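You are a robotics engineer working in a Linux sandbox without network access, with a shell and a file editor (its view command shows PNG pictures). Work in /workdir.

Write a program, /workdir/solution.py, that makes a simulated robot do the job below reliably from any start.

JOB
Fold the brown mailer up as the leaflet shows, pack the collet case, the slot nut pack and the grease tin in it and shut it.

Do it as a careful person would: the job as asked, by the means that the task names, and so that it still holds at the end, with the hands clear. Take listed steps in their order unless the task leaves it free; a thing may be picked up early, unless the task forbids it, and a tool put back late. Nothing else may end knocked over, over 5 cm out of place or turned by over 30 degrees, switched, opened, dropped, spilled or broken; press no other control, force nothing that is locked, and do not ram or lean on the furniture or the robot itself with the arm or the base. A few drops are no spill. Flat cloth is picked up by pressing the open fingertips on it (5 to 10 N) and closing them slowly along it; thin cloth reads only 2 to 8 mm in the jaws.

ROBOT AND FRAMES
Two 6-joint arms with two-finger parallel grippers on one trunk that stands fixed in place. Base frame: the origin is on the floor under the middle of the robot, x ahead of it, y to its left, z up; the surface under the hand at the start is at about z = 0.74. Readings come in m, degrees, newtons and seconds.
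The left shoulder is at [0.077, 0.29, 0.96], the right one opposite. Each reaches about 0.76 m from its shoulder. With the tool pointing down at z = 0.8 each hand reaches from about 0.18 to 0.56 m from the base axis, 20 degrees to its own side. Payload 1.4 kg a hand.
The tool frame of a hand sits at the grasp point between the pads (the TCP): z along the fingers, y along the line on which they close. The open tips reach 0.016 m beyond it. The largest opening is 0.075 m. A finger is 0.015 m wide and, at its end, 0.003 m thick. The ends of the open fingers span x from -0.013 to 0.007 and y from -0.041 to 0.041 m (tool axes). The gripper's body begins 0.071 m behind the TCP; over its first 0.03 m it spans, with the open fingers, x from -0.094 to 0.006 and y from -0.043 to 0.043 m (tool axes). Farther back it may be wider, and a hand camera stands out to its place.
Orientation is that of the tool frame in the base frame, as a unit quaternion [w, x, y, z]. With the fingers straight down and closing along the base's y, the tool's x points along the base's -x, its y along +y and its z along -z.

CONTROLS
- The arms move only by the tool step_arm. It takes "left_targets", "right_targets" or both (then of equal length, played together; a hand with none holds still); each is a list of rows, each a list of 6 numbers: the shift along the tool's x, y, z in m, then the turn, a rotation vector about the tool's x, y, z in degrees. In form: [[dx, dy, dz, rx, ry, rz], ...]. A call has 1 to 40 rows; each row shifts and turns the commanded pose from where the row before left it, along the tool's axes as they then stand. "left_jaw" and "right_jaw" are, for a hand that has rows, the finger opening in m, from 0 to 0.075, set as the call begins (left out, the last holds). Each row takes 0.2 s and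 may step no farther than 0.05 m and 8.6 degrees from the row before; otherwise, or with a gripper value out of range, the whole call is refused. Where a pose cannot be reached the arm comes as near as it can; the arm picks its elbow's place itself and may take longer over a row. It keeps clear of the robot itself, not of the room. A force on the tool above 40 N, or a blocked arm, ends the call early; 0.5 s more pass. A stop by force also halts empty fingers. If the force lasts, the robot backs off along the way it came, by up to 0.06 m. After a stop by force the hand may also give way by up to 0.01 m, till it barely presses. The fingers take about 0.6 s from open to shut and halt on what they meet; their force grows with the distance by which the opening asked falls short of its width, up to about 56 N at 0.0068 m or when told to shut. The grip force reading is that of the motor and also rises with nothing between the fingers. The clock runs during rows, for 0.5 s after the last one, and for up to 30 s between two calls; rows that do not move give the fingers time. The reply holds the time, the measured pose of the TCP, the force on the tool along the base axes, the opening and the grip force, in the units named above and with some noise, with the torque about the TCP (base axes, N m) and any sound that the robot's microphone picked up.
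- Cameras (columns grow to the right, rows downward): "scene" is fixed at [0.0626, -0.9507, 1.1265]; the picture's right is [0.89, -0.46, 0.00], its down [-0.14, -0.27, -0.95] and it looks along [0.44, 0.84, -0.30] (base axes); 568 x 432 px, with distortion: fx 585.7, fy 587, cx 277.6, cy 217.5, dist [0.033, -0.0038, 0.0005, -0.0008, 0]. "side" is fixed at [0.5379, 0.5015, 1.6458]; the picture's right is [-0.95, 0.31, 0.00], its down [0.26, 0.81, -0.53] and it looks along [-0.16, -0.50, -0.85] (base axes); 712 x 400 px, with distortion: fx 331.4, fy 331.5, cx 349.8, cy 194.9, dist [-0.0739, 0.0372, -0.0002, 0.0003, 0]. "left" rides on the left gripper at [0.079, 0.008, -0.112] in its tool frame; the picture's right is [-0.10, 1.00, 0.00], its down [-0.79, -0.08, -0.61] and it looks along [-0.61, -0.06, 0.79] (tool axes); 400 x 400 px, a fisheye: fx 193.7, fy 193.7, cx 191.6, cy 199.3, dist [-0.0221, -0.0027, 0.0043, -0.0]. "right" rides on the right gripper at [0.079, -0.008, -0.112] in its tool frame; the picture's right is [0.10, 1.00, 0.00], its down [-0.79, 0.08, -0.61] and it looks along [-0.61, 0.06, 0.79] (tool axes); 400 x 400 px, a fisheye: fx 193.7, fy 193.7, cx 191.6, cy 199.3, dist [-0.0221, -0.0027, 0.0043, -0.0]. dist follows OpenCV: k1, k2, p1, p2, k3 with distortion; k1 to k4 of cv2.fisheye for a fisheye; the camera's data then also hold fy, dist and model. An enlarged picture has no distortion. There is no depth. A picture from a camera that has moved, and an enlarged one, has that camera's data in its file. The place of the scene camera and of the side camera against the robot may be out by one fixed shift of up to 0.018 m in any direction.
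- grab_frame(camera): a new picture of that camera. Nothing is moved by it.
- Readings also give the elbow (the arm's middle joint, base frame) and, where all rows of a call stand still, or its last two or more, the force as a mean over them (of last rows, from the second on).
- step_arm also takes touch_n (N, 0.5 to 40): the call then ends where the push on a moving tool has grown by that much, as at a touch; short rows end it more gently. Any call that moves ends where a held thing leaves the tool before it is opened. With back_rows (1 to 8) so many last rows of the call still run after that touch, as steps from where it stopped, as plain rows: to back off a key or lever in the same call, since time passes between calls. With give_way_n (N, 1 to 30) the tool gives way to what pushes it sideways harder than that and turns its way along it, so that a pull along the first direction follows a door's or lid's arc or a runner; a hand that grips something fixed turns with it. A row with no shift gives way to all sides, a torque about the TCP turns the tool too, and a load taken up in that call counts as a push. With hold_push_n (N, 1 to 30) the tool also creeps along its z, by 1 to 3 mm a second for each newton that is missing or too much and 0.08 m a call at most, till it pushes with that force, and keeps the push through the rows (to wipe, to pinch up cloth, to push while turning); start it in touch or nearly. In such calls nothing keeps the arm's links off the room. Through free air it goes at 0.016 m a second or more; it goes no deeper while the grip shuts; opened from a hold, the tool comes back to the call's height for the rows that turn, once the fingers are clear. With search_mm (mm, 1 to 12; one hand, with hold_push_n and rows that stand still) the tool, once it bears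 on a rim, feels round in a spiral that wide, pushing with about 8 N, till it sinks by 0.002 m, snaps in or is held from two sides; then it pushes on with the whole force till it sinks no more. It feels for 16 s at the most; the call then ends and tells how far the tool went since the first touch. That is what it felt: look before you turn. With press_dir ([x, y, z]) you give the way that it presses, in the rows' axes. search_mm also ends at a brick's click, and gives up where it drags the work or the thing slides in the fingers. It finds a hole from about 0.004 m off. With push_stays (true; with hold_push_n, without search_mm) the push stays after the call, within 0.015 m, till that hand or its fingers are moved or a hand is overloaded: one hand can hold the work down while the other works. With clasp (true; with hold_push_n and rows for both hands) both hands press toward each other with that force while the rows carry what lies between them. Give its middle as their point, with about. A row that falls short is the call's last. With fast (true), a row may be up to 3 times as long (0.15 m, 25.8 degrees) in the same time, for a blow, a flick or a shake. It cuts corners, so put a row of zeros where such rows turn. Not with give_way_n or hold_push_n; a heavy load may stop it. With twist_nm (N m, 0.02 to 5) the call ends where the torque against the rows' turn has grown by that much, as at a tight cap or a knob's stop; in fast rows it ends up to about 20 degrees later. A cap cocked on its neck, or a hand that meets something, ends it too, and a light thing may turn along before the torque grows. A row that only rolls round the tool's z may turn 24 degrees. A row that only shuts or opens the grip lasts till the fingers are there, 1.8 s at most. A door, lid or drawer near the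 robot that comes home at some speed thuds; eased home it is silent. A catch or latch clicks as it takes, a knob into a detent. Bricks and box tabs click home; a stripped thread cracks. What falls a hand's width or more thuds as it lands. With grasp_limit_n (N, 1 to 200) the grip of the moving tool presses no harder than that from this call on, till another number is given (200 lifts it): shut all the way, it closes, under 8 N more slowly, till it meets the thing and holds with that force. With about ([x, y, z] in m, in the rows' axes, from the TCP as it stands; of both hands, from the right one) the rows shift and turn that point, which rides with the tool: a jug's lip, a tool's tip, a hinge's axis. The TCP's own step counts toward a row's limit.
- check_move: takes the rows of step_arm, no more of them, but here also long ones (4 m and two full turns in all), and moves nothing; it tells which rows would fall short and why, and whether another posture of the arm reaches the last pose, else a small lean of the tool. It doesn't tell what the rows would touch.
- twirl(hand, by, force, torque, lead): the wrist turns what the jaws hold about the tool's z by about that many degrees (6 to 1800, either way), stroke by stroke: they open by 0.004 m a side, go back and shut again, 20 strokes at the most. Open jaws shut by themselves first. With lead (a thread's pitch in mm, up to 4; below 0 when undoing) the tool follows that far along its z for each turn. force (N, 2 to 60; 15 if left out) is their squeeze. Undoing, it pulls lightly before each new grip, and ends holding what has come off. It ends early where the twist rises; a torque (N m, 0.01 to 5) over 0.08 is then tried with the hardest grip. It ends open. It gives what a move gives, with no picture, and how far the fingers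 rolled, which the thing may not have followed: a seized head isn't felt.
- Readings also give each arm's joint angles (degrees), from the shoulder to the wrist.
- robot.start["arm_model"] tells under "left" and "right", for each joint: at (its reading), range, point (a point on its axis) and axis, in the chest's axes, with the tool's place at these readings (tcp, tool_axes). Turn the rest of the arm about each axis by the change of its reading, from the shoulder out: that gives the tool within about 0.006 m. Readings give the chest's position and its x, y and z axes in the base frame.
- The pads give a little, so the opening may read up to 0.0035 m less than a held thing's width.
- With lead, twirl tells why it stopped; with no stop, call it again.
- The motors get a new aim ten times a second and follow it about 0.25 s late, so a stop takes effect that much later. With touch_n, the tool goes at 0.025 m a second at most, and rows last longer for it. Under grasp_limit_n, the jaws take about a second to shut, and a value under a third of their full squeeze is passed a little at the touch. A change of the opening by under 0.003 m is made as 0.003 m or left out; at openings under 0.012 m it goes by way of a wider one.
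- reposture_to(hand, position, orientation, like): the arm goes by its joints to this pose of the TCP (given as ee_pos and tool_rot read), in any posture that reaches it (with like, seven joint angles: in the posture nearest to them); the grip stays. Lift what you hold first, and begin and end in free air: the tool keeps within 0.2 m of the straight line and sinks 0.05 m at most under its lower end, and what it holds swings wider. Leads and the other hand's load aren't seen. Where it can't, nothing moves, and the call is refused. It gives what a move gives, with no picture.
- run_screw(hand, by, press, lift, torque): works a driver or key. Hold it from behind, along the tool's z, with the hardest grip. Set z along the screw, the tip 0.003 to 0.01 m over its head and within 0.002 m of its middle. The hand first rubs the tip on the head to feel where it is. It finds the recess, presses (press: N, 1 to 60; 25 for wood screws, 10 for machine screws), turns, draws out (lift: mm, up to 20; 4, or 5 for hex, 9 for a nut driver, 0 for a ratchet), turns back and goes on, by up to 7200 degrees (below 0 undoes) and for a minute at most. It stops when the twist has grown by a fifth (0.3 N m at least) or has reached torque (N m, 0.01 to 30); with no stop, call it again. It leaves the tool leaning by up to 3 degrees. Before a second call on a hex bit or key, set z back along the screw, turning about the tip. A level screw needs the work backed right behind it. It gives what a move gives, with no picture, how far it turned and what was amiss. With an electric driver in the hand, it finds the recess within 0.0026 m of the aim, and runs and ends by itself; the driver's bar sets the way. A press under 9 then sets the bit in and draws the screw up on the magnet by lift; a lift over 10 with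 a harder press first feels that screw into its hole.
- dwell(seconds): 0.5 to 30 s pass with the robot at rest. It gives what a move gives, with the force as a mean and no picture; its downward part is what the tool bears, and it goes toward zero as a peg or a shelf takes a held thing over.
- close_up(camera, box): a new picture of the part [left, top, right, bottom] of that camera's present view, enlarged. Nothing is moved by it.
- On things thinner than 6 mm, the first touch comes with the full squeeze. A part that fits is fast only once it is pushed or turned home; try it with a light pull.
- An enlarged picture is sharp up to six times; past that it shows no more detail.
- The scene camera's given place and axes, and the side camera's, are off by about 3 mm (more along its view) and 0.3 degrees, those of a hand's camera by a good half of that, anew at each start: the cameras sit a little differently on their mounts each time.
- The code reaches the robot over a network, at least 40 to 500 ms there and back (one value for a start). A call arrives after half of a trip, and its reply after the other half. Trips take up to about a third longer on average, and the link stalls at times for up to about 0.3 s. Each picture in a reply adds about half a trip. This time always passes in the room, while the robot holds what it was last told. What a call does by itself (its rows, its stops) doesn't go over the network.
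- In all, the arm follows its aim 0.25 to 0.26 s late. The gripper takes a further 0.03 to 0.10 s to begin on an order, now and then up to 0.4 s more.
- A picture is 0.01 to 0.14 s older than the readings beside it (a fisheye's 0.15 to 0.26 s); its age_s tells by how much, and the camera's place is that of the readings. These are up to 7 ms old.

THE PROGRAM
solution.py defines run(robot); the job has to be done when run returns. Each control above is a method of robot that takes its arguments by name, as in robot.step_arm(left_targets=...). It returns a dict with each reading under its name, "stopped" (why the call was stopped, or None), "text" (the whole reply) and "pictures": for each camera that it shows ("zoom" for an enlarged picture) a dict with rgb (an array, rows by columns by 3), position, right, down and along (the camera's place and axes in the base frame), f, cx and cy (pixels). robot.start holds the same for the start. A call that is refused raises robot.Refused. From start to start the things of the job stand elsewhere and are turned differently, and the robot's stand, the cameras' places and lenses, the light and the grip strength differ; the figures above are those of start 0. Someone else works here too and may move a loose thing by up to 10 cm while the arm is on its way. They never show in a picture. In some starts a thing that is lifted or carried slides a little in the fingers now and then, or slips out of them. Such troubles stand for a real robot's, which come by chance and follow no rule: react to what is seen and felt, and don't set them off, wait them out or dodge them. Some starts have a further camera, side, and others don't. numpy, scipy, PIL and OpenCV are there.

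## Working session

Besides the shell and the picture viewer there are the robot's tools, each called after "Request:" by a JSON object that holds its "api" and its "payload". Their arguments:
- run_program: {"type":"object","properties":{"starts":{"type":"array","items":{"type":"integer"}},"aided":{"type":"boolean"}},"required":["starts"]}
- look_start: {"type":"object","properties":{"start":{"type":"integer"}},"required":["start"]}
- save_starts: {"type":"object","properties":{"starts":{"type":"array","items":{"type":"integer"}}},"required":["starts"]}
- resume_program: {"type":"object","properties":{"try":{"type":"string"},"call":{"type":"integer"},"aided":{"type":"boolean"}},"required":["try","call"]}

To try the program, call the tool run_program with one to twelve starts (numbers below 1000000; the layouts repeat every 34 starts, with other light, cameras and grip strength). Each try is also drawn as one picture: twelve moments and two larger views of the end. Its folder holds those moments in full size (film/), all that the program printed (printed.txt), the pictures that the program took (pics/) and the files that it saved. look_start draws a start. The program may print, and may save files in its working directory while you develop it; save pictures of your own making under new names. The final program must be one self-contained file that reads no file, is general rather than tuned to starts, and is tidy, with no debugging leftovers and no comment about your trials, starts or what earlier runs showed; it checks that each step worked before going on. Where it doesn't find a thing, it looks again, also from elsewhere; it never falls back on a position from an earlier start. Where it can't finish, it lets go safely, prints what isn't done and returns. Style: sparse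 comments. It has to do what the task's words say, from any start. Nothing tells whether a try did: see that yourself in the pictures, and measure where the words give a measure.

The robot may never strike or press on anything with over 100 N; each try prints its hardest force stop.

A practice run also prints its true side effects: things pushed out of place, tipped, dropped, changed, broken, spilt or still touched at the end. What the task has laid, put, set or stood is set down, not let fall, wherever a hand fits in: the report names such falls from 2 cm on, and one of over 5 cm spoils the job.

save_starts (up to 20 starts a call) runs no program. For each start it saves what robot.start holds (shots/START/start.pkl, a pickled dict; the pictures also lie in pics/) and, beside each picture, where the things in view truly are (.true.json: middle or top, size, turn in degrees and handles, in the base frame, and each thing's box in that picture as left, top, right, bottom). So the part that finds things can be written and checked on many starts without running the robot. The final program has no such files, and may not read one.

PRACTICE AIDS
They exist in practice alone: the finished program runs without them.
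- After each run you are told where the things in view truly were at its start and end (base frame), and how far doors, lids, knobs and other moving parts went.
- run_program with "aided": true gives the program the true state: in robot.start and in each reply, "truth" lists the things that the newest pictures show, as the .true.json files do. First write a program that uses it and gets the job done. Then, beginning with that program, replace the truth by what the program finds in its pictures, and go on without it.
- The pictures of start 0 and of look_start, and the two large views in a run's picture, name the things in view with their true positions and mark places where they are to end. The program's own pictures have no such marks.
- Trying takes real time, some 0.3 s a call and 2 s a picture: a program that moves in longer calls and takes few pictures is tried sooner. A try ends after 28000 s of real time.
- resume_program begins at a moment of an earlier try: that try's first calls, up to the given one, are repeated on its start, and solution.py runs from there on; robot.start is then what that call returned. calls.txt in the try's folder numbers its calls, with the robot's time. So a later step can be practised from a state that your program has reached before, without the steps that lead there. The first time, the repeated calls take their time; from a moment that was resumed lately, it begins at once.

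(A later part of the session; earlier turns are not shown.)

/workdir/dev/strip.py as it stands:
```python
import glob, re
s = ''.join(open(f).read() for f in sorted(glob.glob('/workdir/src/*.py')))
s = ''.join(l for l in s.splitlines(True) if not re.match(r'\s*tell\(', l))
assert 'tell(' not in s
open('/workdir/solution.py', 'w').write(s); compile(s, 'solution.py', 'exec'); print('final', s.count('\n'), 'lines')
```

Request:
{"api": "run_program", "payload": {"starts": [25,6,1,2], "aided": true}}

```text
start 25: the program ran to its end; ended at 236 s after 178 calls; force stops 0; side effects: none; picture: runs/194_start25/film.png
truly, at the start (base frame, m): brown mailer middle [0.367, -0.035, 0.741], turned -25.0 degrees; collet case middle [0.222, -0.348, 0.75], turned -17.0 degrees; brown mailer inside top [0.369, -0.031, 0.743], turned -25.0 degrees; slot nut pack middle [0.253, -0.206, 0.751], turned -170.0 degrees; grease tin middle [0.238, 0.28, 0.749], turned -63.0 degrees; brown mailer left outer wall middle [0.259, 0.017, 0.741], turned to -0.0 degrees (shut 90.0, open 0.0); brown mailer left wall top middle [0.232, 0.029, 0.741], turned to 0.0 degrees (shut 90.0, open 0.0); brown mailer left back ear middle [0.299, 0.085, 0.741], turned to 0.0 degrees (shut 90.0, open 0.0); brown mailer left inner wall middle [0.206, 0.042, 0.741], turned to 0.0 degrees (shut 90.0, open 0.0); brown mailer left front ear middle [0.231, -0.058, 0.741], turned to -0.0 degrees (shut 90.0, open 0.0); brown mailer back wall middle [0.402, 0.038, 0.741], turned to -0.0 degrees (shut 90.0, open 0.0); brown mailer left lid wing middle [0.345, 0.154, 0.741], turned to 0.0 degrees (shut 90.0, open 0.0); leaflet middle [0.46, -0.486, 0.873], turned -103.0 degrees; brown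 mailer right front ear middle [0.436, -0.155, 0.741], turned to -0.0 degrees (shut 90.0, open 0.0); brown mailer front wall middle [0.333, -0.107, 0.741], turned to 0.0 degrees (shut 90.0, open 0.0); brown mailer lid middle [0.436, 0.109, 0.741], turned to -0.0 degrees (shut 90.0, open 0.0)
truly, at the end (base frame, m): brown mailer middle [0.378, 0.037, 0.742], turned -88.0 degrees; collet case middle [0.222, -0.348, 0.75], turned -17.0 degrees; brown mailer inside top [0.382, 0.037, 0.743], turned -88.0 degrees; slot nut pack middle [0.253, -0.206, 0.751], turned -170.0 degrees; grease tin middle [0.241, 0.301, 0.749], turned -133.0 degrees; brown mailer left inner wall middle [0.371, 0.216, 0.742], turned to -0.0 degrees (shut 90.0, open 0.0); brown mailer left front ear middle [0.294, 0.147, 0.742], turned to -0.0 degrees (shut 90.0, open 0.0); brown mailer left wall top middle [0.372, 0.187, 0.742], turned to -0.0 degrees (shut 90.0, open 0.0); brown mailer left outer wall middle [0.373, 0.157, 0.742], turned to 0.0 degrees (shut 90.0, open 0.0); leaflet middle [0.46, -0.486, 0.873], turned -103.0 degrees; brown mailer left back ear middle [0.452, 0.153, 0.742], turned to 0.3 degrees (shut 90.0, open 0.0); brown mailer front wall middle [0.298, 0.034, 0.742], turned to -0.1 degrees (shut 90.0, open 0.0); brown mailer right inner wall middle [0.385, -0.142, 0.742], turned to 0.0 degrees (shut 90.0, open 0.0); brown mailer right wall top middle [0.383, -0.113, 0.742], turned to 0.0 degrees (shut 90.0, open 0.0); brown mailer left lid wing middle [0.534, 0.144, 0.742], turned to 0.0 degrees (shut 90.0, open 0.0); brown mailer back wall middle [0.458, 0.04, 0.742], turned to 0.0 degrees (shut 90.0, open 0.0)
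truly, parts that move: brown mailer left outer wall turns from 90 (shut) to 0 (open) degrees: -0 at the start, -0 to -0 on the way, 0 at the end; brown mailer left wall top turns from 90 (shut) to 0 (open) degrees: 0 at the start, 0 to 0 on the way, -0 at the end; brown mailer left back ear turns from 90 (shut) to 0 (open) degrees: 0 at the start, 0 to 0.8 on the way, 0.3 at the end; brown mailer left inner wall turns from 90 (shut) to 0 (open) degrees: 0 at the start, 0 to 0 on the way, -0 at the end; brown mailer left front ear turns from 90 (shut) to 0 (open) degrees: -0 at the start, -0 to -0 on the way, -0 at the end; brown mailer back wall turns from 90 (shut) to 0 (open) degrees: -0 at the start, -0 to 0.1 on the way, 0 at the end; brown mailer left lid wing turns from 90 (shut) to 0 (open) degrees: 0 at the start, 0 to 0 on the way, 0 at the end; brown mailer right front ear turns from 90 (shut) to 0 (open) degrees: -0 at the start, -0.1 to 1.9 on the way, 1.4 at the end
[88] drag [[-128, 96], [128, -96]] [3, 3] [365.5 -31.7 -25.2] -> [376.  35. -90.] | 378,37 y-87.8 t0 feR=1
[92] seen [375.8  39.7 -87.5] err [-2.2  2.7  0.4] 
== saved a at call 92 t=129

held left 180 -33 to [194. 250.   0.] 180 25.032023407672554
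=== placed [200.  251.5   0. ] 179.99998460119002
=== parked [240.7 302.4   0. ] 109.99999007282054
=== held with the usual grasp (260, 26) 42.9

start 6: the program ran to its end; ended at 223 s after 202 calls; force stops 0; side effects: none; picture: runs/194_start6/film.png
truly, at the start (base frame, m): brown mailer middle [0.261, -0.083, 0.741], turned -70.0 degrees; collet case middle [0.414, -0.29, 0.75], turned -52.0 degrees; brown mailer inside top [0.265, -0.081, 0.743], turned -70.0 degrees; slot nut pack middle [0.319, -0.429, 0.751], turned -125.0 degrees; grease tin middle [0.32, 0.252, 0.749], turned -158.0 degrees; brown mailer left back ear middle [0.296, 0.051, 0.741], turned to 0.0 degrees (shut 90.0, open 0.0); brown mailer left outer wall middle [0.22, 0.03, 0.741], turned to -0.0 degrees (shut 90.0, open 0.0); brown mailer back wall middle [0.337, -0.055, 0.741], turned to -0.0 degrees (shut 90.0, open 0.0); brown mailer left wall top middle [0.209, 0.058, 0.741], turned to 0.0 degrees (shut 90.0, open 0.0); brown mailer left inner wall middle [0.199, 0.086, 0.741], turned to 0.0 degrees (shut 90.0, open 0.0); brown mailer left lid wing middle [0.377, 0.067, 0.741], turned to 0.0 degrees (shut 90.0, open 0.0); brown mailer left front ear middle [0.147, -0.003, 0.741], turned to -0.0 degrees (shut 90.0, open 0.0); brown mailer lid middle [0.411, -0.028, 0.741], turned to -0.0 degrees (shut 90.0, open 0.0); brown mailer front wall middle [0.185, -0.11, 0.741], turned to 0.0 degrees (shut 90.0, open 0.0); brown mailer right back ear middle [0.374, -0.162, 0.741], turned to 0.0 degrees (shut 90.0, open 0.0); brown mailer right outer wall middle [0.302, -0.195, 0.741], turned to -0.0 degrees (shut 90.0, open 0.0)
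truly, at the end (base frame, m): brown mailer middle [0.383, 0.027, 0.742], turned -91.0 degrees; collet case middle [0.414, -0.29, 0.75], turned -52.0 degrees; brown mailer inside top [0.387, 0.027, 0.743], turned -91.0 degrees; slot nut pack middle [0.319, -0.429, 0.751], turned -125.0 degrees; grease tin middle [0.273, 0.296, 0.749], turned 103.0 degrees; brown mailer left inner wall middle [0.386, 0.206, 0.742], turned to 0.0 degrees (shut 90.0, open 0.0); brown mailer left front ear middle [0.306, 0.142, 0.742], turned to 0.0 degrees (shut 90.0, open 0.0); brown mailer left wall top middle [0.386, 0.177, 0.742], turned to 0.0 degrees (shut 90.0, open 0.0); brown mailer left outer wall middle [0.385, 0.147, 0.742], turned to -0.0 degrees (shut 90.0, open 0.0); brown mailer left back ear middle [0.464, 0.139, 0.742], turned to 1.1 degrees (shut 90.0, open 0.0); brown mailer front wall middle [0.303, 0.028, 0.741], turned to 0.0 degrees (shut 90.0, open 0.0); brown mailer right inner wall middle [0.38, -0.152, 0.742], turned to 0.0 degrees (shut 90.0, open 0.0); brown mailer right wall top middle [0.38, -0.123, 0.742], turned to 0.0 degrees (shut 90.0, open 0.0); brown mailer right front ear middle [0.302, -0.085, 0.742], turned to 0.0 degrees (shut 90.0, open 0.0); brown mailer left lid wing middle [0.545, 0.125, 0.742], turned to 0.0 degrees (shut 90.0, open 0.0); brown mailer right outer wall middle [0.381, -0.093, 0.742], turned to 0.0 degrees (shut 90.0, open 0.0)
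truly, parts that move: brown mailer left back ear turns from 90 (shut) to 0 (open) degrees: 0 at the start, 0 to 1.3 on the way, 1.1 at the end; brown mailer left outer wall turns from 90 (shut) to 0 (open) degrees: -0 at the start, -0 to -0 on the way, -0 at the end; brown mailer back wall turns from 90 (shut) to 0 (open) degrees: -0 at the start, -0 to 0.1 on the way, -0 at the end; brown mailer left wall top turns from 90 (shut) to 0 (open) degrees: 0 at the start, 0 to 0 on the way, 0 at the end; brown mailer left inner wall turns from 90 (shut) to 0 (open) degrees: 0 at the start, 0 to 0 on the way, 0 at the end; brown mailer left lid wing turns from 90 (shut) to 0 (open) degrees: 0 at the start, 0 to 0 on the way, 0 at the end; brown mailer left front ear turns from 90 (shut) to 0 (open) degrees: -0 at the start, -0 to -0 on the way, 0 at the end; brown mailer lid turns from 90 (shut) to 0 (open) degrees: -0 at the start, -0 to -0 on the way, 0 at the end
[112] grease [257.  308.5] err [-14.   10.5] 0
[116] seen [378.   36.6 -89.5] err [-5.   9.6  1.7] 
== saved a at call 116 t=138

held left 180 -33 to [190. 286.   0.] 180 22.811279556898747
=== placed [194.5 285.5   0. ] -179.99994541845774
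=== parked [262.2 301.9   0. ] 110.0000763475422
=== held with the usual grasp (100, 26) 43.0

start 1: the program ran to its end; ended at 222 s after 163 calls; force stops 0; side effects: none; picture: runs/194_start1/film.png
truly, at the start (base frame, m): brown mailer middle [0.347, -0.02, 0.741], turned -66.0 degrees; collet case middle [0.295, -0.468, 0.75], turned 141.0 degrees; brown mailer inside top [0.351, -0.019, 0.743], turned -66.0 degrees; slot nut pack middle [0.256, -0.348, 0.751], turned 100.0 degrees; grease tin middle [0.246, 0.261, 0.749], turned -39.0 degrees; brown mailer left front ear middle [0.229, 0.051, 0.741], turned to -0.0 degrees (shut 90.0, open 0.0); brown mailer left outer wall middle [0.298, 0.089, 0.741], turned to -0.0 degrees (shut 90.0, open 0.0); brown mailer left wall top middle [0.286, 0.117, 0.741], turned to 0.0 degrees (shut 90.0, open 0.0); brown mailer front wall middle [0.274, -0.053, 0.741], turned to 0.0 degrees (shut 90.0, open 0.0); brown mailer left inner wall middle [0.274, 0.143, 0.741], turned to 0.0 degrees (shut 90.0, open 0.0); brown mailer left back ear middle [0.373, 0.115, 0.741], turned to 0.0 degrees (shut 90.0, open 0.0); brown mailer right front ear middle [0.321, -0.156, 0.741], turned to -0.0 degrees (shut 90.0, open 0.0); brown mailer back wall middle [0.421, 0.012, 0.741], turned to -0.0 degrees (shut 90.0, open 0.0); brown mailer right inner wall middle [0.42, -0.184, 0.741], turned to 0.0 degrees (shut 90.0, open 0.0); brown mailer right wall top middle [0.408, -0.157, 0.741], turned to 0.0 degrees (shut 90.0, open 0.0); brown mailer right outer wall middle [0.396, -0.13, 0.741], turned to -0.0 degrees (shut 90.0, open 0.0)
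truly, at the end (base frame, m): brown mailer middle [0.384, 0.035, 0.742], turned -91.0 degrees; collet case middle [0.295, -0.468, 0.75], turned 141.0 degrees; brown mailer inside top [0.388, 0.035, 0.743], turned -91.0 degrees; slot nut pack middle [0.264, -0.283, 0.751], turned -79.0 degrees; grease tin middle [0.246, 0.261, 0.749], turned -39.0 degrees; brown mailer right inner wall middle [0.382, -0.145, 0.742], turned to 0.0 degrees (shut 90.0, open 0.0); brown mailer right wall top middle [0.382, -0.115, 0.742], turned to 0.0 degrees (shut 90.0, open 0.0); brown mailer right front ear middle [0.303, -0.078, 0.742], turned to 0.0 degrees (shut 90.0, open 0.0); brown mailer right outer wall middle [0.382, -0.085, 0.742], turned to 0.0 degrees (shut 90.0, open 0.0); brown mailer left inner wall middle [0.386, 0.214, 0.742], turned to 0.0 degrees (shut 90.0, open 0.0); brown mailer left wall top middle [0.386, 0.184, 0.742], turned to 0.0 degrees (shut 90.0, open 0.0); brown mailer right back ear middle [0.462, -0.08, 0.742], turned to 1.3 degrees (shut 90.0, open 0.0); brown mailer left front ear middle [0.306, 0.149, 0.742], turned to 0.0 degrees (shut 90.0, open 0.0); brown mailer left outer wall middle [0.385, 0.155, 0.742], turned to -0.0 degrees (shut 90.0, open 0.0); brown mailer front wall middle [0.304, 0.036, 0.742], turned to 0.0 degrees (shut 90.0, open 0.0); brown mailer left back ear middle [0.464, 0.147, 0.742], turned to 1.3 degrees (shut 90.0, open 0.0)
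truly, parts that move: brown mailer left front ear turns from 90 (shut) to 0 (open) degrees: -0 at the start, -0 to -0 on the way, 0 at the end; brown mailer left outer wall turns from 90 (shut) to 0 (open) degrees: -0 at the start, -0 to -0 on the way, -0 at the end; brown mailer left wall top turns from 90 (shut) to 0 (open) degrees: 0 at the start, 0 to 0 on the way, 0 at the end; brown mailer front wall turns from 90 (shut) to 0 (open) degrees: 0 at the start, 0 to 0 on the way, 0 at the end; brown mailer left inner wall turns from 90 (shut) to 0 (open) degrees: 0 at the start, 0 to 0 on the way, 0 at the end; brown mailer left back ear turns from 90 (shut) to 0 (open) degrees: 0 at the start, 0 to 1.6 on the way, 1.3 at the end; brown mailer right front ear turns from 90 (shut) to 0 (open) degrees: -0 at the start, -0 to -0 on the way, 0 at the end; brown mailer back wall turns from 90 (shut) to 0 (open) degrees: -0 at the start, -0 to -0 on the way, -0 at the end
[81] drag [[-140, 76], [140, 76]] [3, 3] [340.8 -17.6 -65.8] -> [376.  35. -90.] | 384,35 y-90.7 t0 beL=1 beR=1
[87] seen [377.7  37.3 -90.5] err [-6.3  2.3  0.2] 
== saved a at call 87 t=120

held right 280.0 -33 to [ 214. -400.    0.] 101 -3.9695708319817893
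=== placed [ 214.2 -408.4    0. ] 100.99999853554851
=== parked [ 261.5 -280.     0. ] 100.00000084095109
=== held with the usual grasp (np.float64(101.00000084095109), 26) 37.400000000000006

start 2: the program ran to its end; ended at 219 s after 216 calls; force stops 0; side effects: none; picture: runs/194_start2/film.png
truly, at the start (base frame, m): brown mailer middle [0.283, -0.072, 0.741], turned -112.0 degrees; collet case middle [0.224, -0.449, 0.75], turned -112.0 degrees; brown mailer inside top [0.287, -0.074, 0.743], turned -112.0 degrees; slot nut pack middle [0.312, -0.319, 0.751], turned -54.0 degrees; grease tin middle [0.291, 0.329, 0.749], turned 121.0 degrees; brown mailer left front ear middle [0.252, 0.063, 0.741], turned to -0.0 degrees (shut 90.0, open 0.0); brown mailer left outer wall middle [0.328, 0.039, 0.741], turned to -0.0 degrees (shut 90.0, open 0.0); brown mailer left wall top middle [0.339, 0.067, 0.741], turned to 0.0 degrees (shut 90.0, open 0.0); brown mailer front wall middle [0.209, -0.042, 0.741], turned to 0.0 degrees (shut 90.0, open 0.0); brown mailer left inner wall middle [0.35, 0.094, 0.741], turned to 0.0 degrees (shut 90.0, open 0.0); brown mailer left back ear middle [0.399, 0.004, 0.741], turned to 0.0 degrees (shut 90.0, open 0.0); brown mailer right back ear middle [0.315, -0.207, 0.741], turned to 0.0 degrees (shut 90.0, open 0.0); brown mailer right inner wall middle [0.217, -0.238, 0.741], turned to 0.0 degrees (shut 90.0, open 0.0); brown mailer right wall top middle [0.227, -0.211, 0.741], turned to 0.0 degrees (shut 90.0, open 0.0); brown mailer back wall middle [0.358, -0.102, 0.741], turned to -0.0 degrees (shut 90.0, open 0.0); brown mailer right outer wall middle [0.239, -0.184, 0.741], turned to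 -0.0 degrees (shut 90.0, open 0.0)
truly, at the end (base frame, m): brown mailer middle [0.386, 0.043, 0.742], turned -89.0 degrees; collet case middle [0.271, -0.227, 0.75], turned -110.0 degrees; brown mailer inside top [0.39, 0.043, 0.743], turned -89.0 degrees; slot nut pack middle [0.312, -0.319, 0.751], turned -54.0 degrees; grease tin middle [0.261, 0.348, 0.749], turned 111.0 degrees; brown mailer right inner wall middle [0.39, -0.136, 0.742], turned to 0.0 degrees (shut 90.0, open 0.0); brown mailer right front ear middle [0.309, -0.072, 0.742], turned to 0.0 degrees (shut 90.0, open 0.0); brown mailer right wall top middle [0.389, -0.107, 0.742], turned to 0.0 degrees (shut 90.0, open 0.0); brown mailer right outer wall middle [0.389, -0.077, 0.742], turned to 0.0 degrees (shut 90.0, open 0.0); brown mailer left inner wall middle [0.382, 0.222, 0.742], turned to -0.0 degrees (shut 90.0, open 0.0); brown mailer left wall top middle [0.383, 0.193, 0.742], turned to 0.0 degrees (shut 90.0, open 0.0); brown mailer right back ear middle [0.468, -0.069, 0.742], turned to 0.9 degrees (shut 90.0, open 0.0); brown mailer left front ear middle [0.304, 0.155, 0.742], turned to 0.1 degrees (shut 90.0, open 0.0); brown mailer left outer wall middle [0.383, 0.163, 0.742], turned to 0.0 degrees (shut 90.0, open 0.0); brown mailer front wall middle [0.306, 0.041, 0.741], turned to 0.0 degrees (shut 90.0, open 0.0); brown mailer left back ear middle [0.463, 0.158, 0.742], turned to 1.3 degrees (shut 90.0, open 0.0)
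truly, parts that move: brown mailer left front ear turns from 90 (shut) to 0 (open) degrees: -0 at the start, -0 to 0.1 on the way, 0.1 at the end; brown mailer left outer wall turns from 90 (shut) to 0 (open) degrees: -0 at the start, -0 to -0 on the way, 0 at the end; brown mailer left wall top turns from 90 (shut) to 0 (open) degrees: 0 at the start, 0 to 0 on the way, 0 at the end; brown mailer front wall turns from 90 (shut) to 0 (open) degrees: 0 at the start, 0 to 0 on the way, 0 at the end; brown mailer left inner wall turns from 90 (shut) to 0 (open) degrees: 0 at the start, 0 to 0 on the way, -0 at the end; brown mailer left back ear turns from 90 (shut) to 0 (open) degrees: 0 at the start, 0 to 1.3 on the way, 1.3 at the end; brown mailer right back ear turns from 90 (shut) to 0 (open) degrees: 0 at the start, 0 to 4.1 on the way, 0.9 at the end; brown mailer right inner wall turns from 90 (shut) to 0 (open) degrees: 0 at the start, 0 to 0 on the way, 0 at the end
[124] grease [257.5 346.5] err [-3.5 -1.5] 0
[130] seen [378.   38.  -89.7] err [-8.  -5.  -0.9] 
== saved a at call 130 t=136

held right 247.0 -33 to [ 195. -510.    0.] 168 -0.599358107616645
=== placed [ 203.4 -510.9    0. ] 168.99968343160057
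=== parked [ 259.7 -229.7    0. ] -110.00031794885854
=== held with the usual grasp (np.float64(249.99968205114146), 26) 41.6
```

```bash
cd /workdir && python3 dev/strip.py && cp solution.py tmp/final_195.py && rm -rf tmp/src_195 && cp -r src tmp/src_195; cat dev/ends.py; python3 dev/ends.py 190 749 716 717 718 719 720 721 722 723 724 725 726
```

```text
final 2061 lines
import sys, glob, json, cv2, numpy as np
run, starts = sys.argv[1], sys.argv[2:]
def crop(f, P, half=.13, size=240):
    c = json.load(open(f[:-4] + '.json')); im = cv2.imread(f)
    pos, ri, do, al = (np.array(c[k]) for k in ('position', 'right', 'down', 'along'))
    z = np.array(P) - pos; D = np.linalg.norm(z); z /= D; x = np.cross(z, [0, 0, 1]); x /= np.linalg.norm(x); y = np.cross(z, x)
    g = np.linspace(-half, half, size) / D; r = z + g[None, :, None] * x + g[:, None, None] * y
    a, b, w = r @ ri, r @ do, r @ al; h = np.hypot(a, b) + 1e-9; t = np.arctan2(h, w); fx = c.get('f', c.get('fx'))
    return cv2.remap(im, (c['cx'] + fx * t * a / h).astype('f4'), (c['cy'] + fx * t * b / h).astype('f4'), cv2.INTER_CUBIC)
tiles = []
for s in starts:
    fs = sorted(glob.glob(f'runs/{run}_start{s}/pics/*_right.png'), key=lambda f: int(f.split('/')[-1].split('_')[0]))
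    t = np.hstack([crop(f, (.40, .03, .765)) for f in fs[-2:]])
    tiles.append(cv2.putText(t, s, (4, 18), 0, .65, (0, 255, 255), 2))
cv2.imwrite('tmp/ends.png', np.vstack([np.hstack(tiles[i:i + 3]) for i in range(0, len(tiles), 3)]))
```

View /workdir/tmp/ends.png

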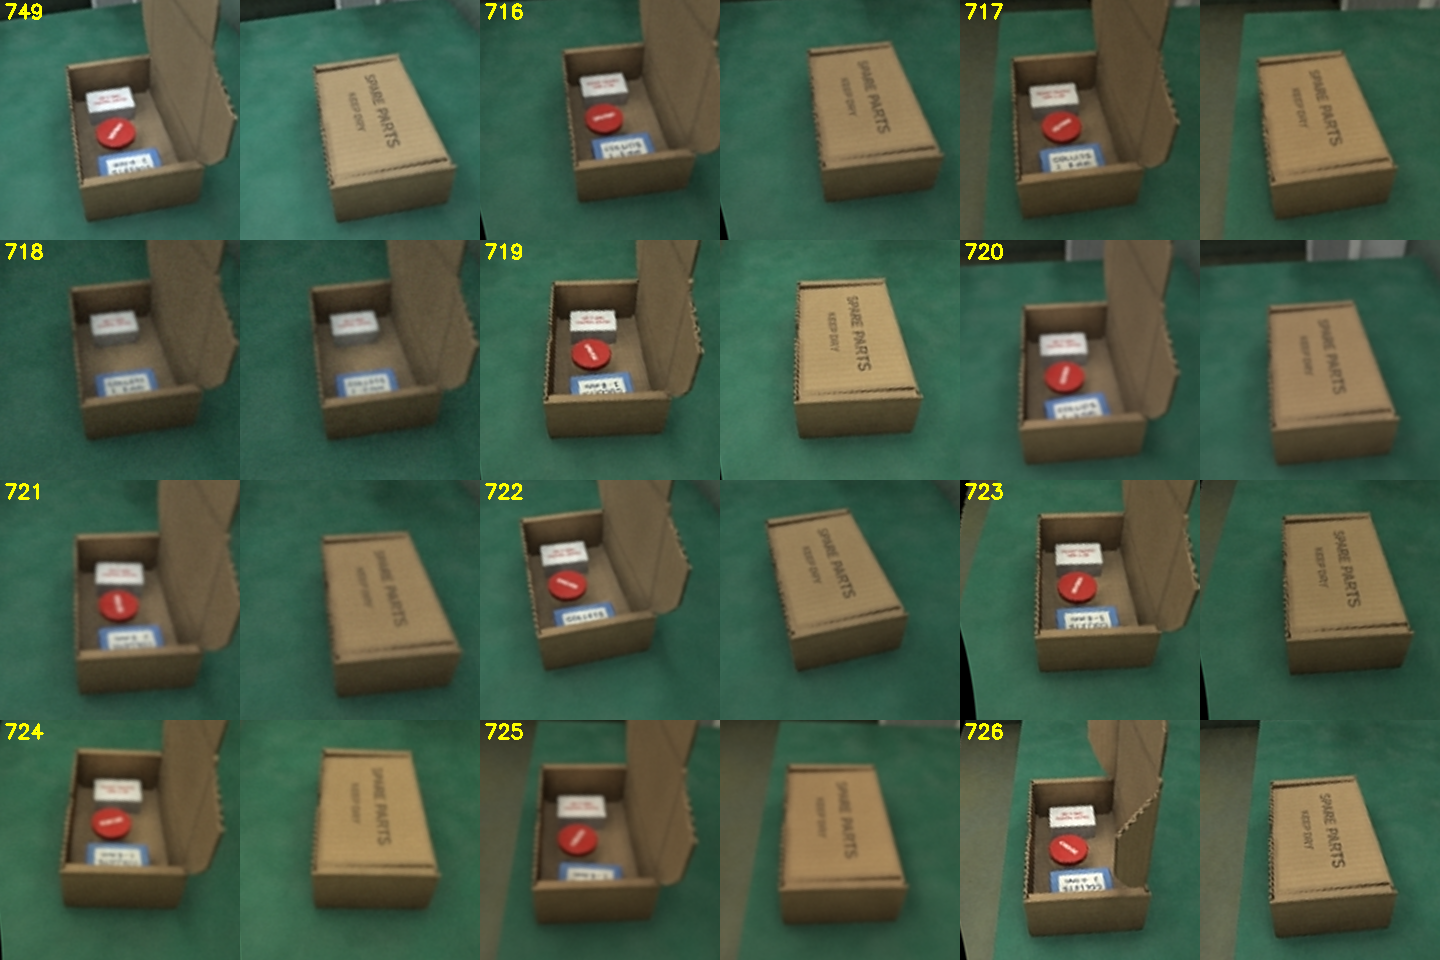

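Request:
{"api": "run_program", "payload": {"starts": [718,727,728,729,730,731,732,733,734,735,736,737]}}

```text
start 718: the program ran to its end; ended at 1121 s after 1007 calls; force stops 1, the hardest at 40 N; side effects: none; picture: runs/195_start718/film.png
truly, at the start (base frame, m): brown mailer middle [0.405, 0.03, 0.741], turned 28.0 degrees; collet case middle [0.373, -0.226, 0.75], turned 2.0 degrees; brown mailer inside top [0.403, 0.033, 0.743], turned 28.0 degrees; slot nut pack middle [0.225, -0.219, 0.751], turned 157.0 degrees; grease tin middle [0.267, 0.38, 0.749], turned -174.0 degrees; brown mailer lid middle [0.33, 0.17, 0.741], turned to -0.0 degrees (shut 90.0, open 0.0); brown mailer left front ear middle [0.342, -0.093, 0.741], turned to -0.0 degrees (shut 90.0, open 0.0); brown mailer left lid wing middle [0.24, 0.124, 0.741], turned to 0.0 degrees (shut 90.0, open 0.0); brown mailer tuck flap middle [0.294, 0.237, 0.741], turned to -0.0 degrees (shut 90.0, open 0.0); brown mailer back wall middle [0.367, 0.101, 0.741], turned to -0.0 degrees (shut 90.0, open 0.0); brown mailer left inner wall middle [0.246, -0.054, 0.741], turned to 0.0 degrees (shut 90.0, open 0.0); brown mailer left wall top middle [0.272, -0.041, 0.741], turned to 0.0 degrees (shut 90.0, open 0.0); brown mailer left outer wall middle [0.299, -0.027, 0.741], turned to -0.0 degrees (shut 90.0, open 0.0); brown mailer left back ear middle [0.267, 0.046, 0.741], turned to 0.0 degrees (shut 90.0, open 0.0); brown mailer right lid wing middle [0.419, 0.219, 0.741], turned to 0.0 degrees (shut 90.0, open 0.0); brown mailer right back ear middle [0.468, 0.153, 0.741], turned to 0.0 degrees (shut 90.0, open 0.0)
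truly, at the end (base frame, m): brown mailer middle [0.411, 0.054, 0.741], turned -90.0 degrees; collet case middle [0.405, 0.003, 0.753], turned 0.0 degrees; brown mailer inside top [0.415, 0.054, 0.743], turned -90.0 degrees; slot nut pack middle [0.404, 0.109, 0.754], turned -180.0 degrees; grease tin middle [0.393, 0.056, 0.752], turned 87.0 degrees; brown mailer left wall top middle [0.41, 0.144, 0.794], turned to 93.6 degrees (shut 90.0, open 0.0); brown mailer left front ear middle [0.38, 0.144, 0.767], turned to 89.5 degrees (shut 90.0, open 0.0); leaflet middle [0.505, -0.482, 0.873], turned -90.0 degrees; brown mailer left outer wall middle [0.41, 0.147, 0.768], turned to 89.5 degrees (shut 90.0, open 0.0); brown mailer left lid wing middle [0.411, 0.136, 0.773], turned to 88.7 degrees (shut 90.0, open 0.0); brown mailer left inner wall middle [0.41, 0.14, 0.768], turned to 85.7 degrees (shut 90.0, open 0.0); brown mailer left back ear middle [0.44, 0.144, 0.766], turned to 89.5 degrees (shut 90.0, open 0.0); brown mailer lid middle [0.411, 0.054, 0.792], turned to 91.1 degrees (shut 90.0, open 0.0); brown mailer front wall middle [0.356, 0.054, 0.768], turned to 89.1 degrees (shut 90.0, open 0.0); brown mailer tuck flap middle [0.359, 0.054, 0.767], turned to 88.4 degrees (shut 90.0, open 0.0); brown mailer right wall top middle [0.411, -0.036, 0.794], turned to 93.7 degrees (shut 90.0, open 0.0)
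truly, parts that move: brown mailer lid turns from 90 (shut) to 0 (open) degrees: -0 at the start, -0.9 to 91.1 on the way, 91.1 at the end; brown mailer left front ear turns from 90 (shut) to 0 (open) degrees: -0 at the start, -3.8 to 145.9 on the way, 89.5 at the end; brown mailer left lid wing turns from 90 (shut) to 0 (open) degrees: 0 at the start, -6.6 to 91.2 on the way, 88.7 at the end; brown mailer tuck flap turns from 90 (shut) to 0 (open) degrees: -0 at the start, -0 to 135.6 on the way, 88.4 at the end; brown mailer back wall turns from 90 (shut) to 0 (open) degrees: -0 at the start, -0.1 to 91.5 on the way, 91.4 at the end; brown mailer left inner wall turns from 90 (shut) to 0 (open) degrees: 0 at the start, -0.3 to 106.4 on the way, 85.7 at the end; brown mailer left wall top turns from 90 (shut) to 0 (open) degrees: 0 at the start, -0.4 to 98.7 on the way, 93.6 at the end; brown mailer left outer wall turns from 90 (shut) to 0 (open) degrees: -0 at the start, -1.2 to 90.7 on the way, 89.5 at the end
rolling a side wall in: stopped in row 5 (right hand): the force on the tool passed its limit at 40 N (the readings are from after the stop); the commanded pose is now the measured one
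The mailer is folded, packed and shut.

start 727: the program ran to its end; ended at 1243 s after 905 calls; force stops 0; side effects: none; picture: runs/195_start727/film.png
truly, at the start (base frame, m): brown mailer middle [0.42, 0.181, 0.741], turned -179.0 degrees; collet case middle [0.329, -0.203, 0.75], turned 24.0 degrees; brown mailer inside top [0.42, 0.177, 0.743], turned -179.0 degrees; slot nut pack middle [0.561, -0.13, 0.751], turned 49.0 degrees; grease tin middle [0.274, 0.359, 0.749], turned -20.0 degrees; brown mailer right front ear middle [0.306, 0.259, 0.741], turned to -0.0 degrees (shut 90.0, open 0.0); brown mailer right outer wall middle [0.3, 0.179, 0.741], turned to -0.0 degrees (shut 90.0, open 0.0); brown mailer right wall top middle [0.27, 0.179, 0.741], turned to 0.0 degrees (shut 90.0, open 0.0); brown mailer right lid wing middle [0.321, 0.019, 0.741], turned to 0.0 degrees (shut 90.0, open 0.0); brown mailer right inner wall middle [0.241, 0.179, 0.741], turned to 0.0 degrees (shut 90.0, open 0.0); brown mailer front wall middle [0.419, 0.261, 0.741], turned to 0.0 degrees (shut 90.0, open 0.0); brown mailer right back ear middle [0.308, 0.1, 0.741], turned to 0.0 degrees (shut 90.0, open 0.0); brown mailer tuck flap middle [0.424, -0.054, 0.741], turned to -0.0 degrees (shut 90.0, open 0.0); brown mailer lid middle [0.423, 0.022, 0.741], turned to -0.0 degrees (shut 90.0, open 0.0); brown mailer back wall middle [0.421, 0.1, 0.741], turned to -0.0 degrees (shut 90.0, open 0.0); brown mailer left front ear middle [0.533, 0.262, 0.741], turned to -0.0 degrees (shut 90.0, open 0.0)
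truly, at the end (base frame, m): brown mailer middle [0.397, 0.018, 0.741], turned -91.0 degrees; collet case middle [0.394, -0.039, 0.753], turned -5.0 degrees; slot nut pack middle [0.391, 0.072, 0.754], turned -3.0 degrees; grease tin middle [0.384, 0.018, 0.752], turned -120.0 degrees; brown mailer left wall top middle [0.399, 0.109, 0.794], turned to 93.5 degrees (shut 90.0, open 0.0); brown mailer left front ear middle [0.368, 0.109, 0.767], turned to 89.5 degrees (shut 90.0, open 0.0); brown mailer left outer wall middle [0.399, 0.112, 0.768], turned to 89.5 degrees (shut 90.0, open 0.0); brown mailer left lid wing middle [0.399, 0.101, 0.773], turned to 88.7 degrees (shut 90.0, open 0.0); brown mailer left inner wall middle [0.399, 0.105, 0.768], turned to 85.8 degrees (shut 90.0, open 0.0); brown mailer left back ear middle [0.429, 0.108, 0.766], turned to 89.5 degrees (shut 90.0, open 0.0); brown mailer right wall top middle [0.395, -0.072, 0.794], turned to 93.7 degrees (shut 90.0, open 0.0); leaflet middle [0.593, -0.408, 0.873], turned -89.0 degrees; brown mailer right front ear middle [0.364, -0.071, 0.767], turned to 89.5 degrees (shut 90.0, open 0.0); brown mailer right outer wall middle [0.395, -0.075, 0.768], turned to 89.5 degrees (shut 90.0, open 0.0); brown mailer right inner wall middle [0.395, -0.068, 0.768], turned to 85.6 degrees (shut 90.0, open 0.0); brown mailer right lid wing middle [0.395, -0.064, 0.773], turned to 88.7 degrees (shut 90.0, open 0.0)
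truly, parts that move: brown mailer right front ear turns from 90 (shut) to 0 (open) degrees: -0 at the start, -9.9 to 141.8 on the way, 89.5 at the end; brown mailer right outer wall turns from 90 (shut) to 0 (open) degrees: -0 at the start, -0 to 90.7 on the way, 89.5 at the end; brown mailer right wall top turns from 90 (shut) to 0 (open) degrees: 0 at the start, -0.2 to 95 on the way, 93.7 at the end; brown mailer right lid wing turns from 90 (shut) to 0 (open) degrees: 0 at the start, -0.1 to 90.2 on the way, 88.7 at the end; brown mailer right inner wall turns from 90 (shut) to 0 (open) degrees: 0 at the start, -0.1 to 109.5 on the way, 85.6 at the end; brown mailer front wall turns from 90 (shut) to 0 (open) degrees: 0 at the start, 0 to 139.4 on the way, 89.2 at the end; brown mailer right back ear turns from 90 (shut) to 0 (open) degrees: 0 at the start, -1.2 to 133.8 on the way, 89.5 at the end; brown mailer tuck flap turns from 90 (shut) to 0 (open) degrees: -0 at the start, -0 to 140.6 on the way, 88.3 at the end
picking up the collet case: it has moved
bringing the mailer into place: a finger slips off the edge
The mailer is folded, packed and shut.

start 728: the program ran to its end; ended at 1158 s after 1011 calls; force stops 1, the hardest at 40 N; side effects: none; picture: runs/195_start728/film.png
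truly, at the start (base frame, m): brown mailer middle [0.471, 0.086, 0.741], turned -106.0 degrees; collet case middle [0.407, -0.242, 0.75], turned 123.0 degrees; brown mailer inside top [0.474, 0.084, 0.743], turned -106.0 degrees; slot nut pack middle [0.565, -0.134, 0.751], turned -53.0 degrees; grease tin middle [0.515, 0.403, 0.749], turned 63.0 degrees; brown mailer left front ear middle [0.426, 0.216, 0.741], turned to -0.0 degrees (shut 90.0, open 0.0); brown mailer front wall middle [0.393, 0.108, 0.741], turned to 0.0 degrees (shut 90.0, open 0.0); brown mailer left outer wall middle [0.504, 0.201, 0.741], turned to -0.0 degrees (shut 90.0, open 0.0); brown mailer left wall top middle [0.512, 0.23, 0.741], turned to 0.0 degrees (shut 90.0, open 0.0); brown mailer left inner wall middle [0.52, 0.258, 0.741], turned to 0.0 degrees (shut 90.0, open 0.0); brown mailer right front ear middle [0.363, -0.002, 0.741], turned to -0.0 degrees (shut 90.0, open 0.0); brown mailer left back ear middle [0.578, 0.173, 0.741], turned to 0.0 degrees (shut 90.0, open 0.0); brown mailer right inner wall middle [0.421, -0.087, 0.741], turned to 0.0 degrees (shut 90.0, open 0.0); brown mailer right wall top middle [0.429, -0.059, 0.741], turned to 0.0 degrees (shut 90.0, open 0.0); brown mailer back wall middle [0.548, 0.063, 0.741], turned to -0.0 degrees (shut 90.0, open 0.0); brown mailer right outer wall middle [0.438, -0.03, 0.741], turned to -0.0 degrees (shut 90.0, open 0.0)
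truly, at the end (base frame, m): brown mailer middle [0.402, 0.028, 0.741], turned -92.0 degrees; collet case middle [0.396, -0.026, 0.753], turned 176.0 degrees; brown mailer inside top [0.406, 0.028, 0.743], turned -92.0 degrees; slot nut pack middle [0.402, 0.082, 0.754], turned -3.0 degrees; grease tin middle [0.395, 0.03, 0.752], turned 61.0 degrees; brown mailer left wall top middle [0.406, 0.118, 0.794], turned to 93.7 degrees (shut 90.0, open 0.0); brown mailer left front ear middle [0.375, 0.119, 0.767], turned to 89.5 degrees (shut 90.0, open 0.0); brown mailer left outer wall middle [0.406, 0.121, 0.768], turned to 89.5 degrees (shut 90.0, open 0.0); brown mailer left lid wing middle [0.406, 0.11, 0.773], turned to 88.7 degrees (shut 90.0, open 0.0); brown mailer left inner wall middle [0.406, 0.114, 0.768], turned to 85.5 degrees (shut 90.0, open 0.0); brown mailer left back ear middle [0.436, 0.117, 0.766], turned to 89.5 degrees (shut 90.0, open 0.0); brown mailer right wall top middle [0.399, -0.062, 0.794], turned to 94.7 degrees (shut 90.0, open 0.0); brown mailer right front ear middle [0.368, -0.061, 0.767], turned to 89.5 degrees (shut 90.0, open 0.0); brown mailer right outer wall middle [0.399, -0.066, 0.768], turned to 89.5 degrees (shut 90.0, open 0.0); brown mailer right inner wall middle [0.399, -0.059, 0.768], turned to 84.5 degrees (shut 90.0, open 0.0); brown mailer right lid wing middle [0.399, -0.055, 0.773], turned to 88.7 degrees (shut 90.0, open 0.0)
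truly, parts that move: brown mailer left front ear turns from 90 (shut) to 0 (open) degrees: -0 at the start, -5 to 146.8 on the way, 89.5 at the end; brown mailer front wall turns from 90 (shut) to 0 (open) degrees: 0 at the start, 0 to 139.5 on the way, 89.2 at the end; brown mailer left outer wall turns from 90 (shut) to 0 (open) degrees: -0 at the start, -2.2 to 90.5 on the way, 89.5 at the end; brown mailer left wall top turns from 90 (shut) to 0 (open) degrees: 0 at the start, -0.4 to 98.6 on the way, 93.7 at the end; brown mailer left inner wall turns from 90 (shut) to 0 (open) degrees: 0 at the start, -0.3 to 105.3 on the way, 85.5 at the end; brown mailer right front ear turns from 90 (shut) to 0 (open) degrees: -0 at the start, -10 to 144.9 on the way, 89.5 at the end; brown mailer left back ear turns from 90 (shut) to 0 (open) degrees: 0 at the start, -4.8 to 135.4 on the way, 89.5 at the end; brown mailer right inner wall turns from 90 (shut) to 0 (open) degrees: 0 at the start, -0.2 to 109.2 on the way, 84.5 at the end
rolling a side wall in: stopped in row 6 (right hand): the force on the tool passed its limit at 40 N (the readings are from after the stop); the commanded pose is now the measured one
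The mailer is folded, packed and shut.

start 729: the program ran to its end; ended at 1749 s after 1706 calls; force stops 0; side effects: none; picture: runs/195_start729/film.png
truly, at the start (base frame, m): brown mailer middle [0.421, -0.093, 0.741], turned 23.0 degrees; collet case middle [0.416, -0.319, 0.75], turned 101.0 degrees; brown mailer inside top [0.419, -0.089, 0.743], turned 23.0 degrees; slot nut pack middle [0.337, -0.385, 0.751], turned 91.0 degrees; grease tin middle [0.332, 0.259, 0.749], turned 2.0 degrees; brown mailer left front ear middle [0.347, -0.21, 0.741], turned to -0.0 degrees (shut 90.0, open 0.0); brown mailer left wall top middle [0.283, -0.151, 0.741], turned to -0.0 degrees (shut 90.0, open 0.0); brown mailer left inner wall middle [0.256, -0.162, 0.741], turned to -0.0 degrees (shut 90.0, open 0.0); brown mailer left outer wall middle [0.31, -0.139, 0.741], turned to -0.0 degrees (shut 90.0, open 0.0); brown mailer front wall middle [0.452, -0.167, 0.741], turned to 0.0 degrees (shut 90.0, open 0.0); brown mailer left back ear middle [0.286, -0.064, 0.741], turned to 0.0 degrees (shut 90.0, open 0.0); brown mailer back wall middle [0.39, -0.019, 0.741], turned to -0.0 degrees (shut 90.0, open 0.0); brown mailer left lid wing middle [0.265, 0.016, 0.741], turned to 0.0 degrees (shut 90.0, open 0.0); brown mailer right front ear middle [0.556, -0.122, 0.741], turned to -0.0 degrees (shut 90.0, open 0.0); brown mailer tuck flap middle [0.33, 0.123, 0.741], turned to -0.0 degrees (shut 90.0, open 0.0); brown mailer right outer wall middle [0.532, -0.047, 0.741], turned to -0.0 degrees (shut 90.0, open 0.0)
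truly, at the end (base frame, m): brown mailer middle [0.372, 0.0, 0.742], turned -86.0 degrees; collet case middle [0.416, -0.319, 0.75], turned 101.0 degrees; brown mailer inside top [0.376, 0.0, 0.743], turned -86.0 degrees; slot nut pack middle [0.337, -0.385, 0.751], turned 91.0 degrees; grease tin middle [0.278, 0.354, 0.749], turned -48.0 degrees; brown mailer right lid wing middle [0.436, -0.097, 0.848], turned to 0.2 degrees (shut 90.0, open 0.0); brown mailer left wall top middle [0.364, 0.127, 0.786], turned to 29.7 degrees (shut 90.0, open 0.0); brown mailer left lid wing middle [0.422, 0.105, 0.848], turned to 0.8 degrees (shut 90.0, open 0.0); brown mailer left inner wall middle [0.365, 0.104, 0.799], turned to 77.7 degrees (shut 90.0, open 0.0); brown mailer right wall top middle [0.378, -0.09, 0.794], turned to 94.9 degrees (shut 90.0, open 0.0); brown mailer right front ear middle [0.348, -0.092, 0.766], turned to 89.5 degrees (shut 90.0, open 0.0); brown mailer right outer wall middle [0.379, -0.093, 0.768], turned to 89.5 degrees (shut 90.0, open 0.0); brown mailer left outer wall middle [0.365, 0.11, 0.762], turned to 50.3 degrees (shut 90.0, open 0.0); brown mailer right inner wall middle [0.378, -0.086, 0.768], turned to 84.6 degrees (shut 90.0, open 0.0); brown mailer left front ear middle [0.336, 0.089, 0.766], turned to 87.1 degrees (shut 90.0, open 0.0); brown mailer right back ear middle [0.409, -0.088, 0.767], turned to 89.5 degrees (shut 90.0, open 0.0)
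truly, parts that move: brown mailer left front ear turns from 90 (shut) to 0 (open) degrees: -0 at the start, -5.3 to 142.3 on the way, 87.1 at the end; brown mailer left wall top turns from 90 (shut) to 0 (open) degrees: -0 at the start, -12.2 to 98.9 on the way, 29.7 at the end; brown mailer left inner wall turns from 90 (shut) to 0 (open) degrees: -0 at the start, -0.2 to 129.8 on the way, 77.7 at the end; brown mailer left outer wall turns from 90 (shut) to 0 (open) degrees: -0 at the start, -2.4 to 90.5 on the way, 50.3 at the end; brown mailer front wall turns from 90 (shut) to 0 (open) degrees: 0 at the start, -0.1 to 139.6 on the way, 90.8 at the end; brown mailer left back ear turns from 90 (shut) to 0 (open) degrees: 0 at the start, -4.8 to 135.4 on the way, 85.5 at the end; brown mailer back wall turns from 90 (shut) to 0 (open) degrees: -0 at the start, -0 to 89.6 on the way, 88.9 at the end; brown mailer left lid wing turns from 90 (shut) to 0 (open) degrees: 0 at the start, -5.1 to 33.7 on the way, 0.8 at the end
bringing the mailer into place: a finger slips off the edge
a side wall has sprung open
rolling a side wall in: stopped in row 4 (left hand): the held thing left the tool; the commanded pose is now the measured one
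a side wall has sprung open
a side wall has sprung open
a side wall has sprung open
a side wall has sprung open
Stopped: rolling a side wall in failed. Not done: rolling the side walls in, packing the things, shutting the lid.

start 730: the program ran to its end; ended at 1003 s after 892 calls; force stops 0; side effects: none; picture: runs/195_start730/film.png
truly, at the start (base frame, m): brown mailer middle [0.466, 0.046, 0.741], turned -156.0 degrees; collet case middle [0.487, -0.252, 0.75], turned -88.0 degrees; brown mailer inside top [0.468, 0.043, 0.743], turned -156.0 degrees; slot nut pack middle [0.407, -0.246, 0.751], turned 85.0 degrees; grease tin middle [0.347, 0.173, 0.749], turned 97.0 degrees; brown mailer right front ear middle [0.33, 0.073, 0.741], turned to -0.0 degrees (shut 90.0, open 0.0); brown mailer front wall middle [0.434, 0.12, 0.741], turned to 0.0 degrees (shut 90.0, open 0.0); brown mailer right lid wing middle [0.439, -0.141, 0.741], turned to 0.0 degrees (shut 90.0, open 0.0); brown mailer right outer wall middle [0.356, -0.002, 0.741], turned to -0.0 degrees (shut 90.0, open 0.0); brown mailer right wall top middle [0.329, -0.014, 0.741], turned to 0.0 degrees (shut 90.0, open 0.0); brown mailer right inner wall middle [0.302, -0.026, 0.741], turned to 0.0 degrees (shut 90.0, open 0.0); brown mailer right back ear middle [0.395, -0.072, 0.741], turned to 0.0 degrees (shut 90.0, open 0.0); brown mailer tuck flap middle [0.561, -0.168, 0.741], turned to -0.0 degrees (shut 90.0, open 0.0); brown mailer lid middle [0.531, -0.099, 0.741], turned to -0.0 degrees (shut 90.0, open 0.0); brown mailer left front ear middle [0.538, 0.165, 0.741], turned to -0.0 degrees (shut 90.0, open 0.0); brown mailer back wall middle [0.499, -0.027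, 0.741], turned to -0.0 degrees (shut 90.0, open 0.0)
truly, at the end (base frame, m): brown mailer middle [0.401, 0.033, 0.741], turned -89.0 degrees; collet case middle [0.403, -0.023, 0.753], turned -172.0 degrees; brown mailer inside top [0.405, 0.033, 0.743], turned -89.0 degrees; slot nut pack middle [0.393, 0.086, 0.754], turned 1.0 degrees; grease tin middle [0.39, 0.034, 0.752], turned 103.0 degrees; brown mailer left wall top middle [0.399, 0.123, 0.794], turned to 93.5 degrees (shut 90.0, open 0.0); brown mailer left front ear middle [0.368, 0.122, 0.767], turned to 89.5 degrees (shut 90.0, open 0.0); brown mailer left outer wall middle [0.399, 0.126, 0.768], turned to 89.5 degrees (shut 90.0, open 0.0); brown mailer left lid wing middle [0.399, 0.115, 0.773], turned to 88.7 degrees (shut 90.0, open 0.0); brown mailer left inner wall middle [0.399, 0.119, 0.768], turned to 85.7 degrees (shut 90.0, open 0.0); brown mailer left back ear middle [0.429, 0.123, 0.766], turned to 89.5 degrees (shut 90.0, open 0.0); brown mailer right wall top middle [0.402, -0.058, 0.794], turned to 93.2 degrees (shut 90.0, open 0.0); brown mailer right front ear middle [0.372, -0.058, 0.767], turned to 89.5 degrees (shut 90.0, open 0.0); brown mailer right outer wall middle [0.403, -0.061, 0.768], turned to 89.5 degrees (shut 90.0, open 0.0); brown mailer lid middle [0.401, 0.033, 0.792], turned to 91.1 degrees (shut 90.0, open 0.0); brown mailer right inner wall middle [0.402, -0.054, 0.768], turned to 86.1 degrees (shut 90.0, open 0.0)
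truly, parts that move: brown mailer right front ear turns from 90 (shut) to 0 (open) degrees: -0 at the start, -9.4 to 145.8 on the way, 89.5 at the end; brown mailer front wall turns from 90 (shut) to 0 (open) degrees: 0 at the start, 0 to 139.2 on the way, 89.1 at the end; brown mailer right lid wing turns from 90 (shut) to 0 (open) degrees: 0 at the start, 0 to 91.5 on the way, 88.7 at the end; brown mailer right outer wall turns from 90 (shut) to 0 (open) degrees: -0 at the start, -0.2 to 90.5 on the way, 89.5 at the end; brown mailer right wall top turns from 90 (shut) to 0 (open) degrees: 0 at the start, 0 to 95 on the way, 93.2 at the end; brown mailer right inner wall turns from 90 (shut) to 0 (open) degrees: 0 at the start, 0 to 112.5 on the way, 86.1 at the end; brown mailer right back ear turns from 90 (shut) to 0 (open) degrees: 0 at the start, -1.2 to 132.5 on the way, 89.5 at the end; brown mailer tuck flap turns from 90 (shut) to 0 (open) degrees: -0 at the start, -0 to 133.2 on the way, 88.4 at the end
The mailer is folded, packed and shut.

start 731: the program ran to its end; ended at 905 s after 761 calls; force stops 0; side effects: none; picture: runs/195_start731/film.png
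truly, at the start (base frame, m): brown mailer middle [0.412, 0.118, 0.741], turned -18.0 degrees; collet case middle [0.312, -0.294, 0.75], turned -72.0 degrees; brown mailer inside top [0.414, 0.122, 0.743], turned -18.0 degrees; slot nut pack middle [0.395, -0.338, 0.751], turned -36.0 degrees; grease tin middle [0.286, 0.376, 0.749], turned -42.0 degrees; brown mailer left outer wall middle [0.298, 0.155, 0.741], turned to -0.0 degrees (shut 90.0, open 0.0); brown mailer left front ear middle [0.28, 0.077, 0.741], turned to -0.0 degrees (shut 90.0, open 0.0); brown mailer left wall top middle [0.27, 0.164, 0.741], turned to 0.0 degrees (shut 90.0, open 0.0); brown mailer left inner wall middle [0.242, 0.173, 0.741], turned to 0.0 degrees (shut 90.0, open 0.0); brown mailer front wall middle [0.388, 0.041, 0.741], turned to 0.0 degrees (shut 90.0, open 0.0); brown mailer left back ear middle [0.329, 0.228, 0.741], turned to 0.0 degrees (shut 90.0, open 0.0); brown mailer back wall middle [0.437, 0.194, 0.741], turned to -0.0 degrees (shut 90.0, open 0.0); brown mailer right front ear middle [0.496, 0.007, 0.741], turned to -0.0 degrees (shut 90.0, open 0.0); brown mailer left lid wing middle [0.366, 0.302, 0.741], turned to 0.0 degrees (shut 90.0, open 0.0); brown mailer lid middle [0.462, 0.269, 0.741], turned to -0.0 degrees (shut 90.0, open 0.0); brown mailer right outer wall middle [0.526, 0.081, 0.741], turned to -0.0 degrees (shut 90.0, open 0.0)
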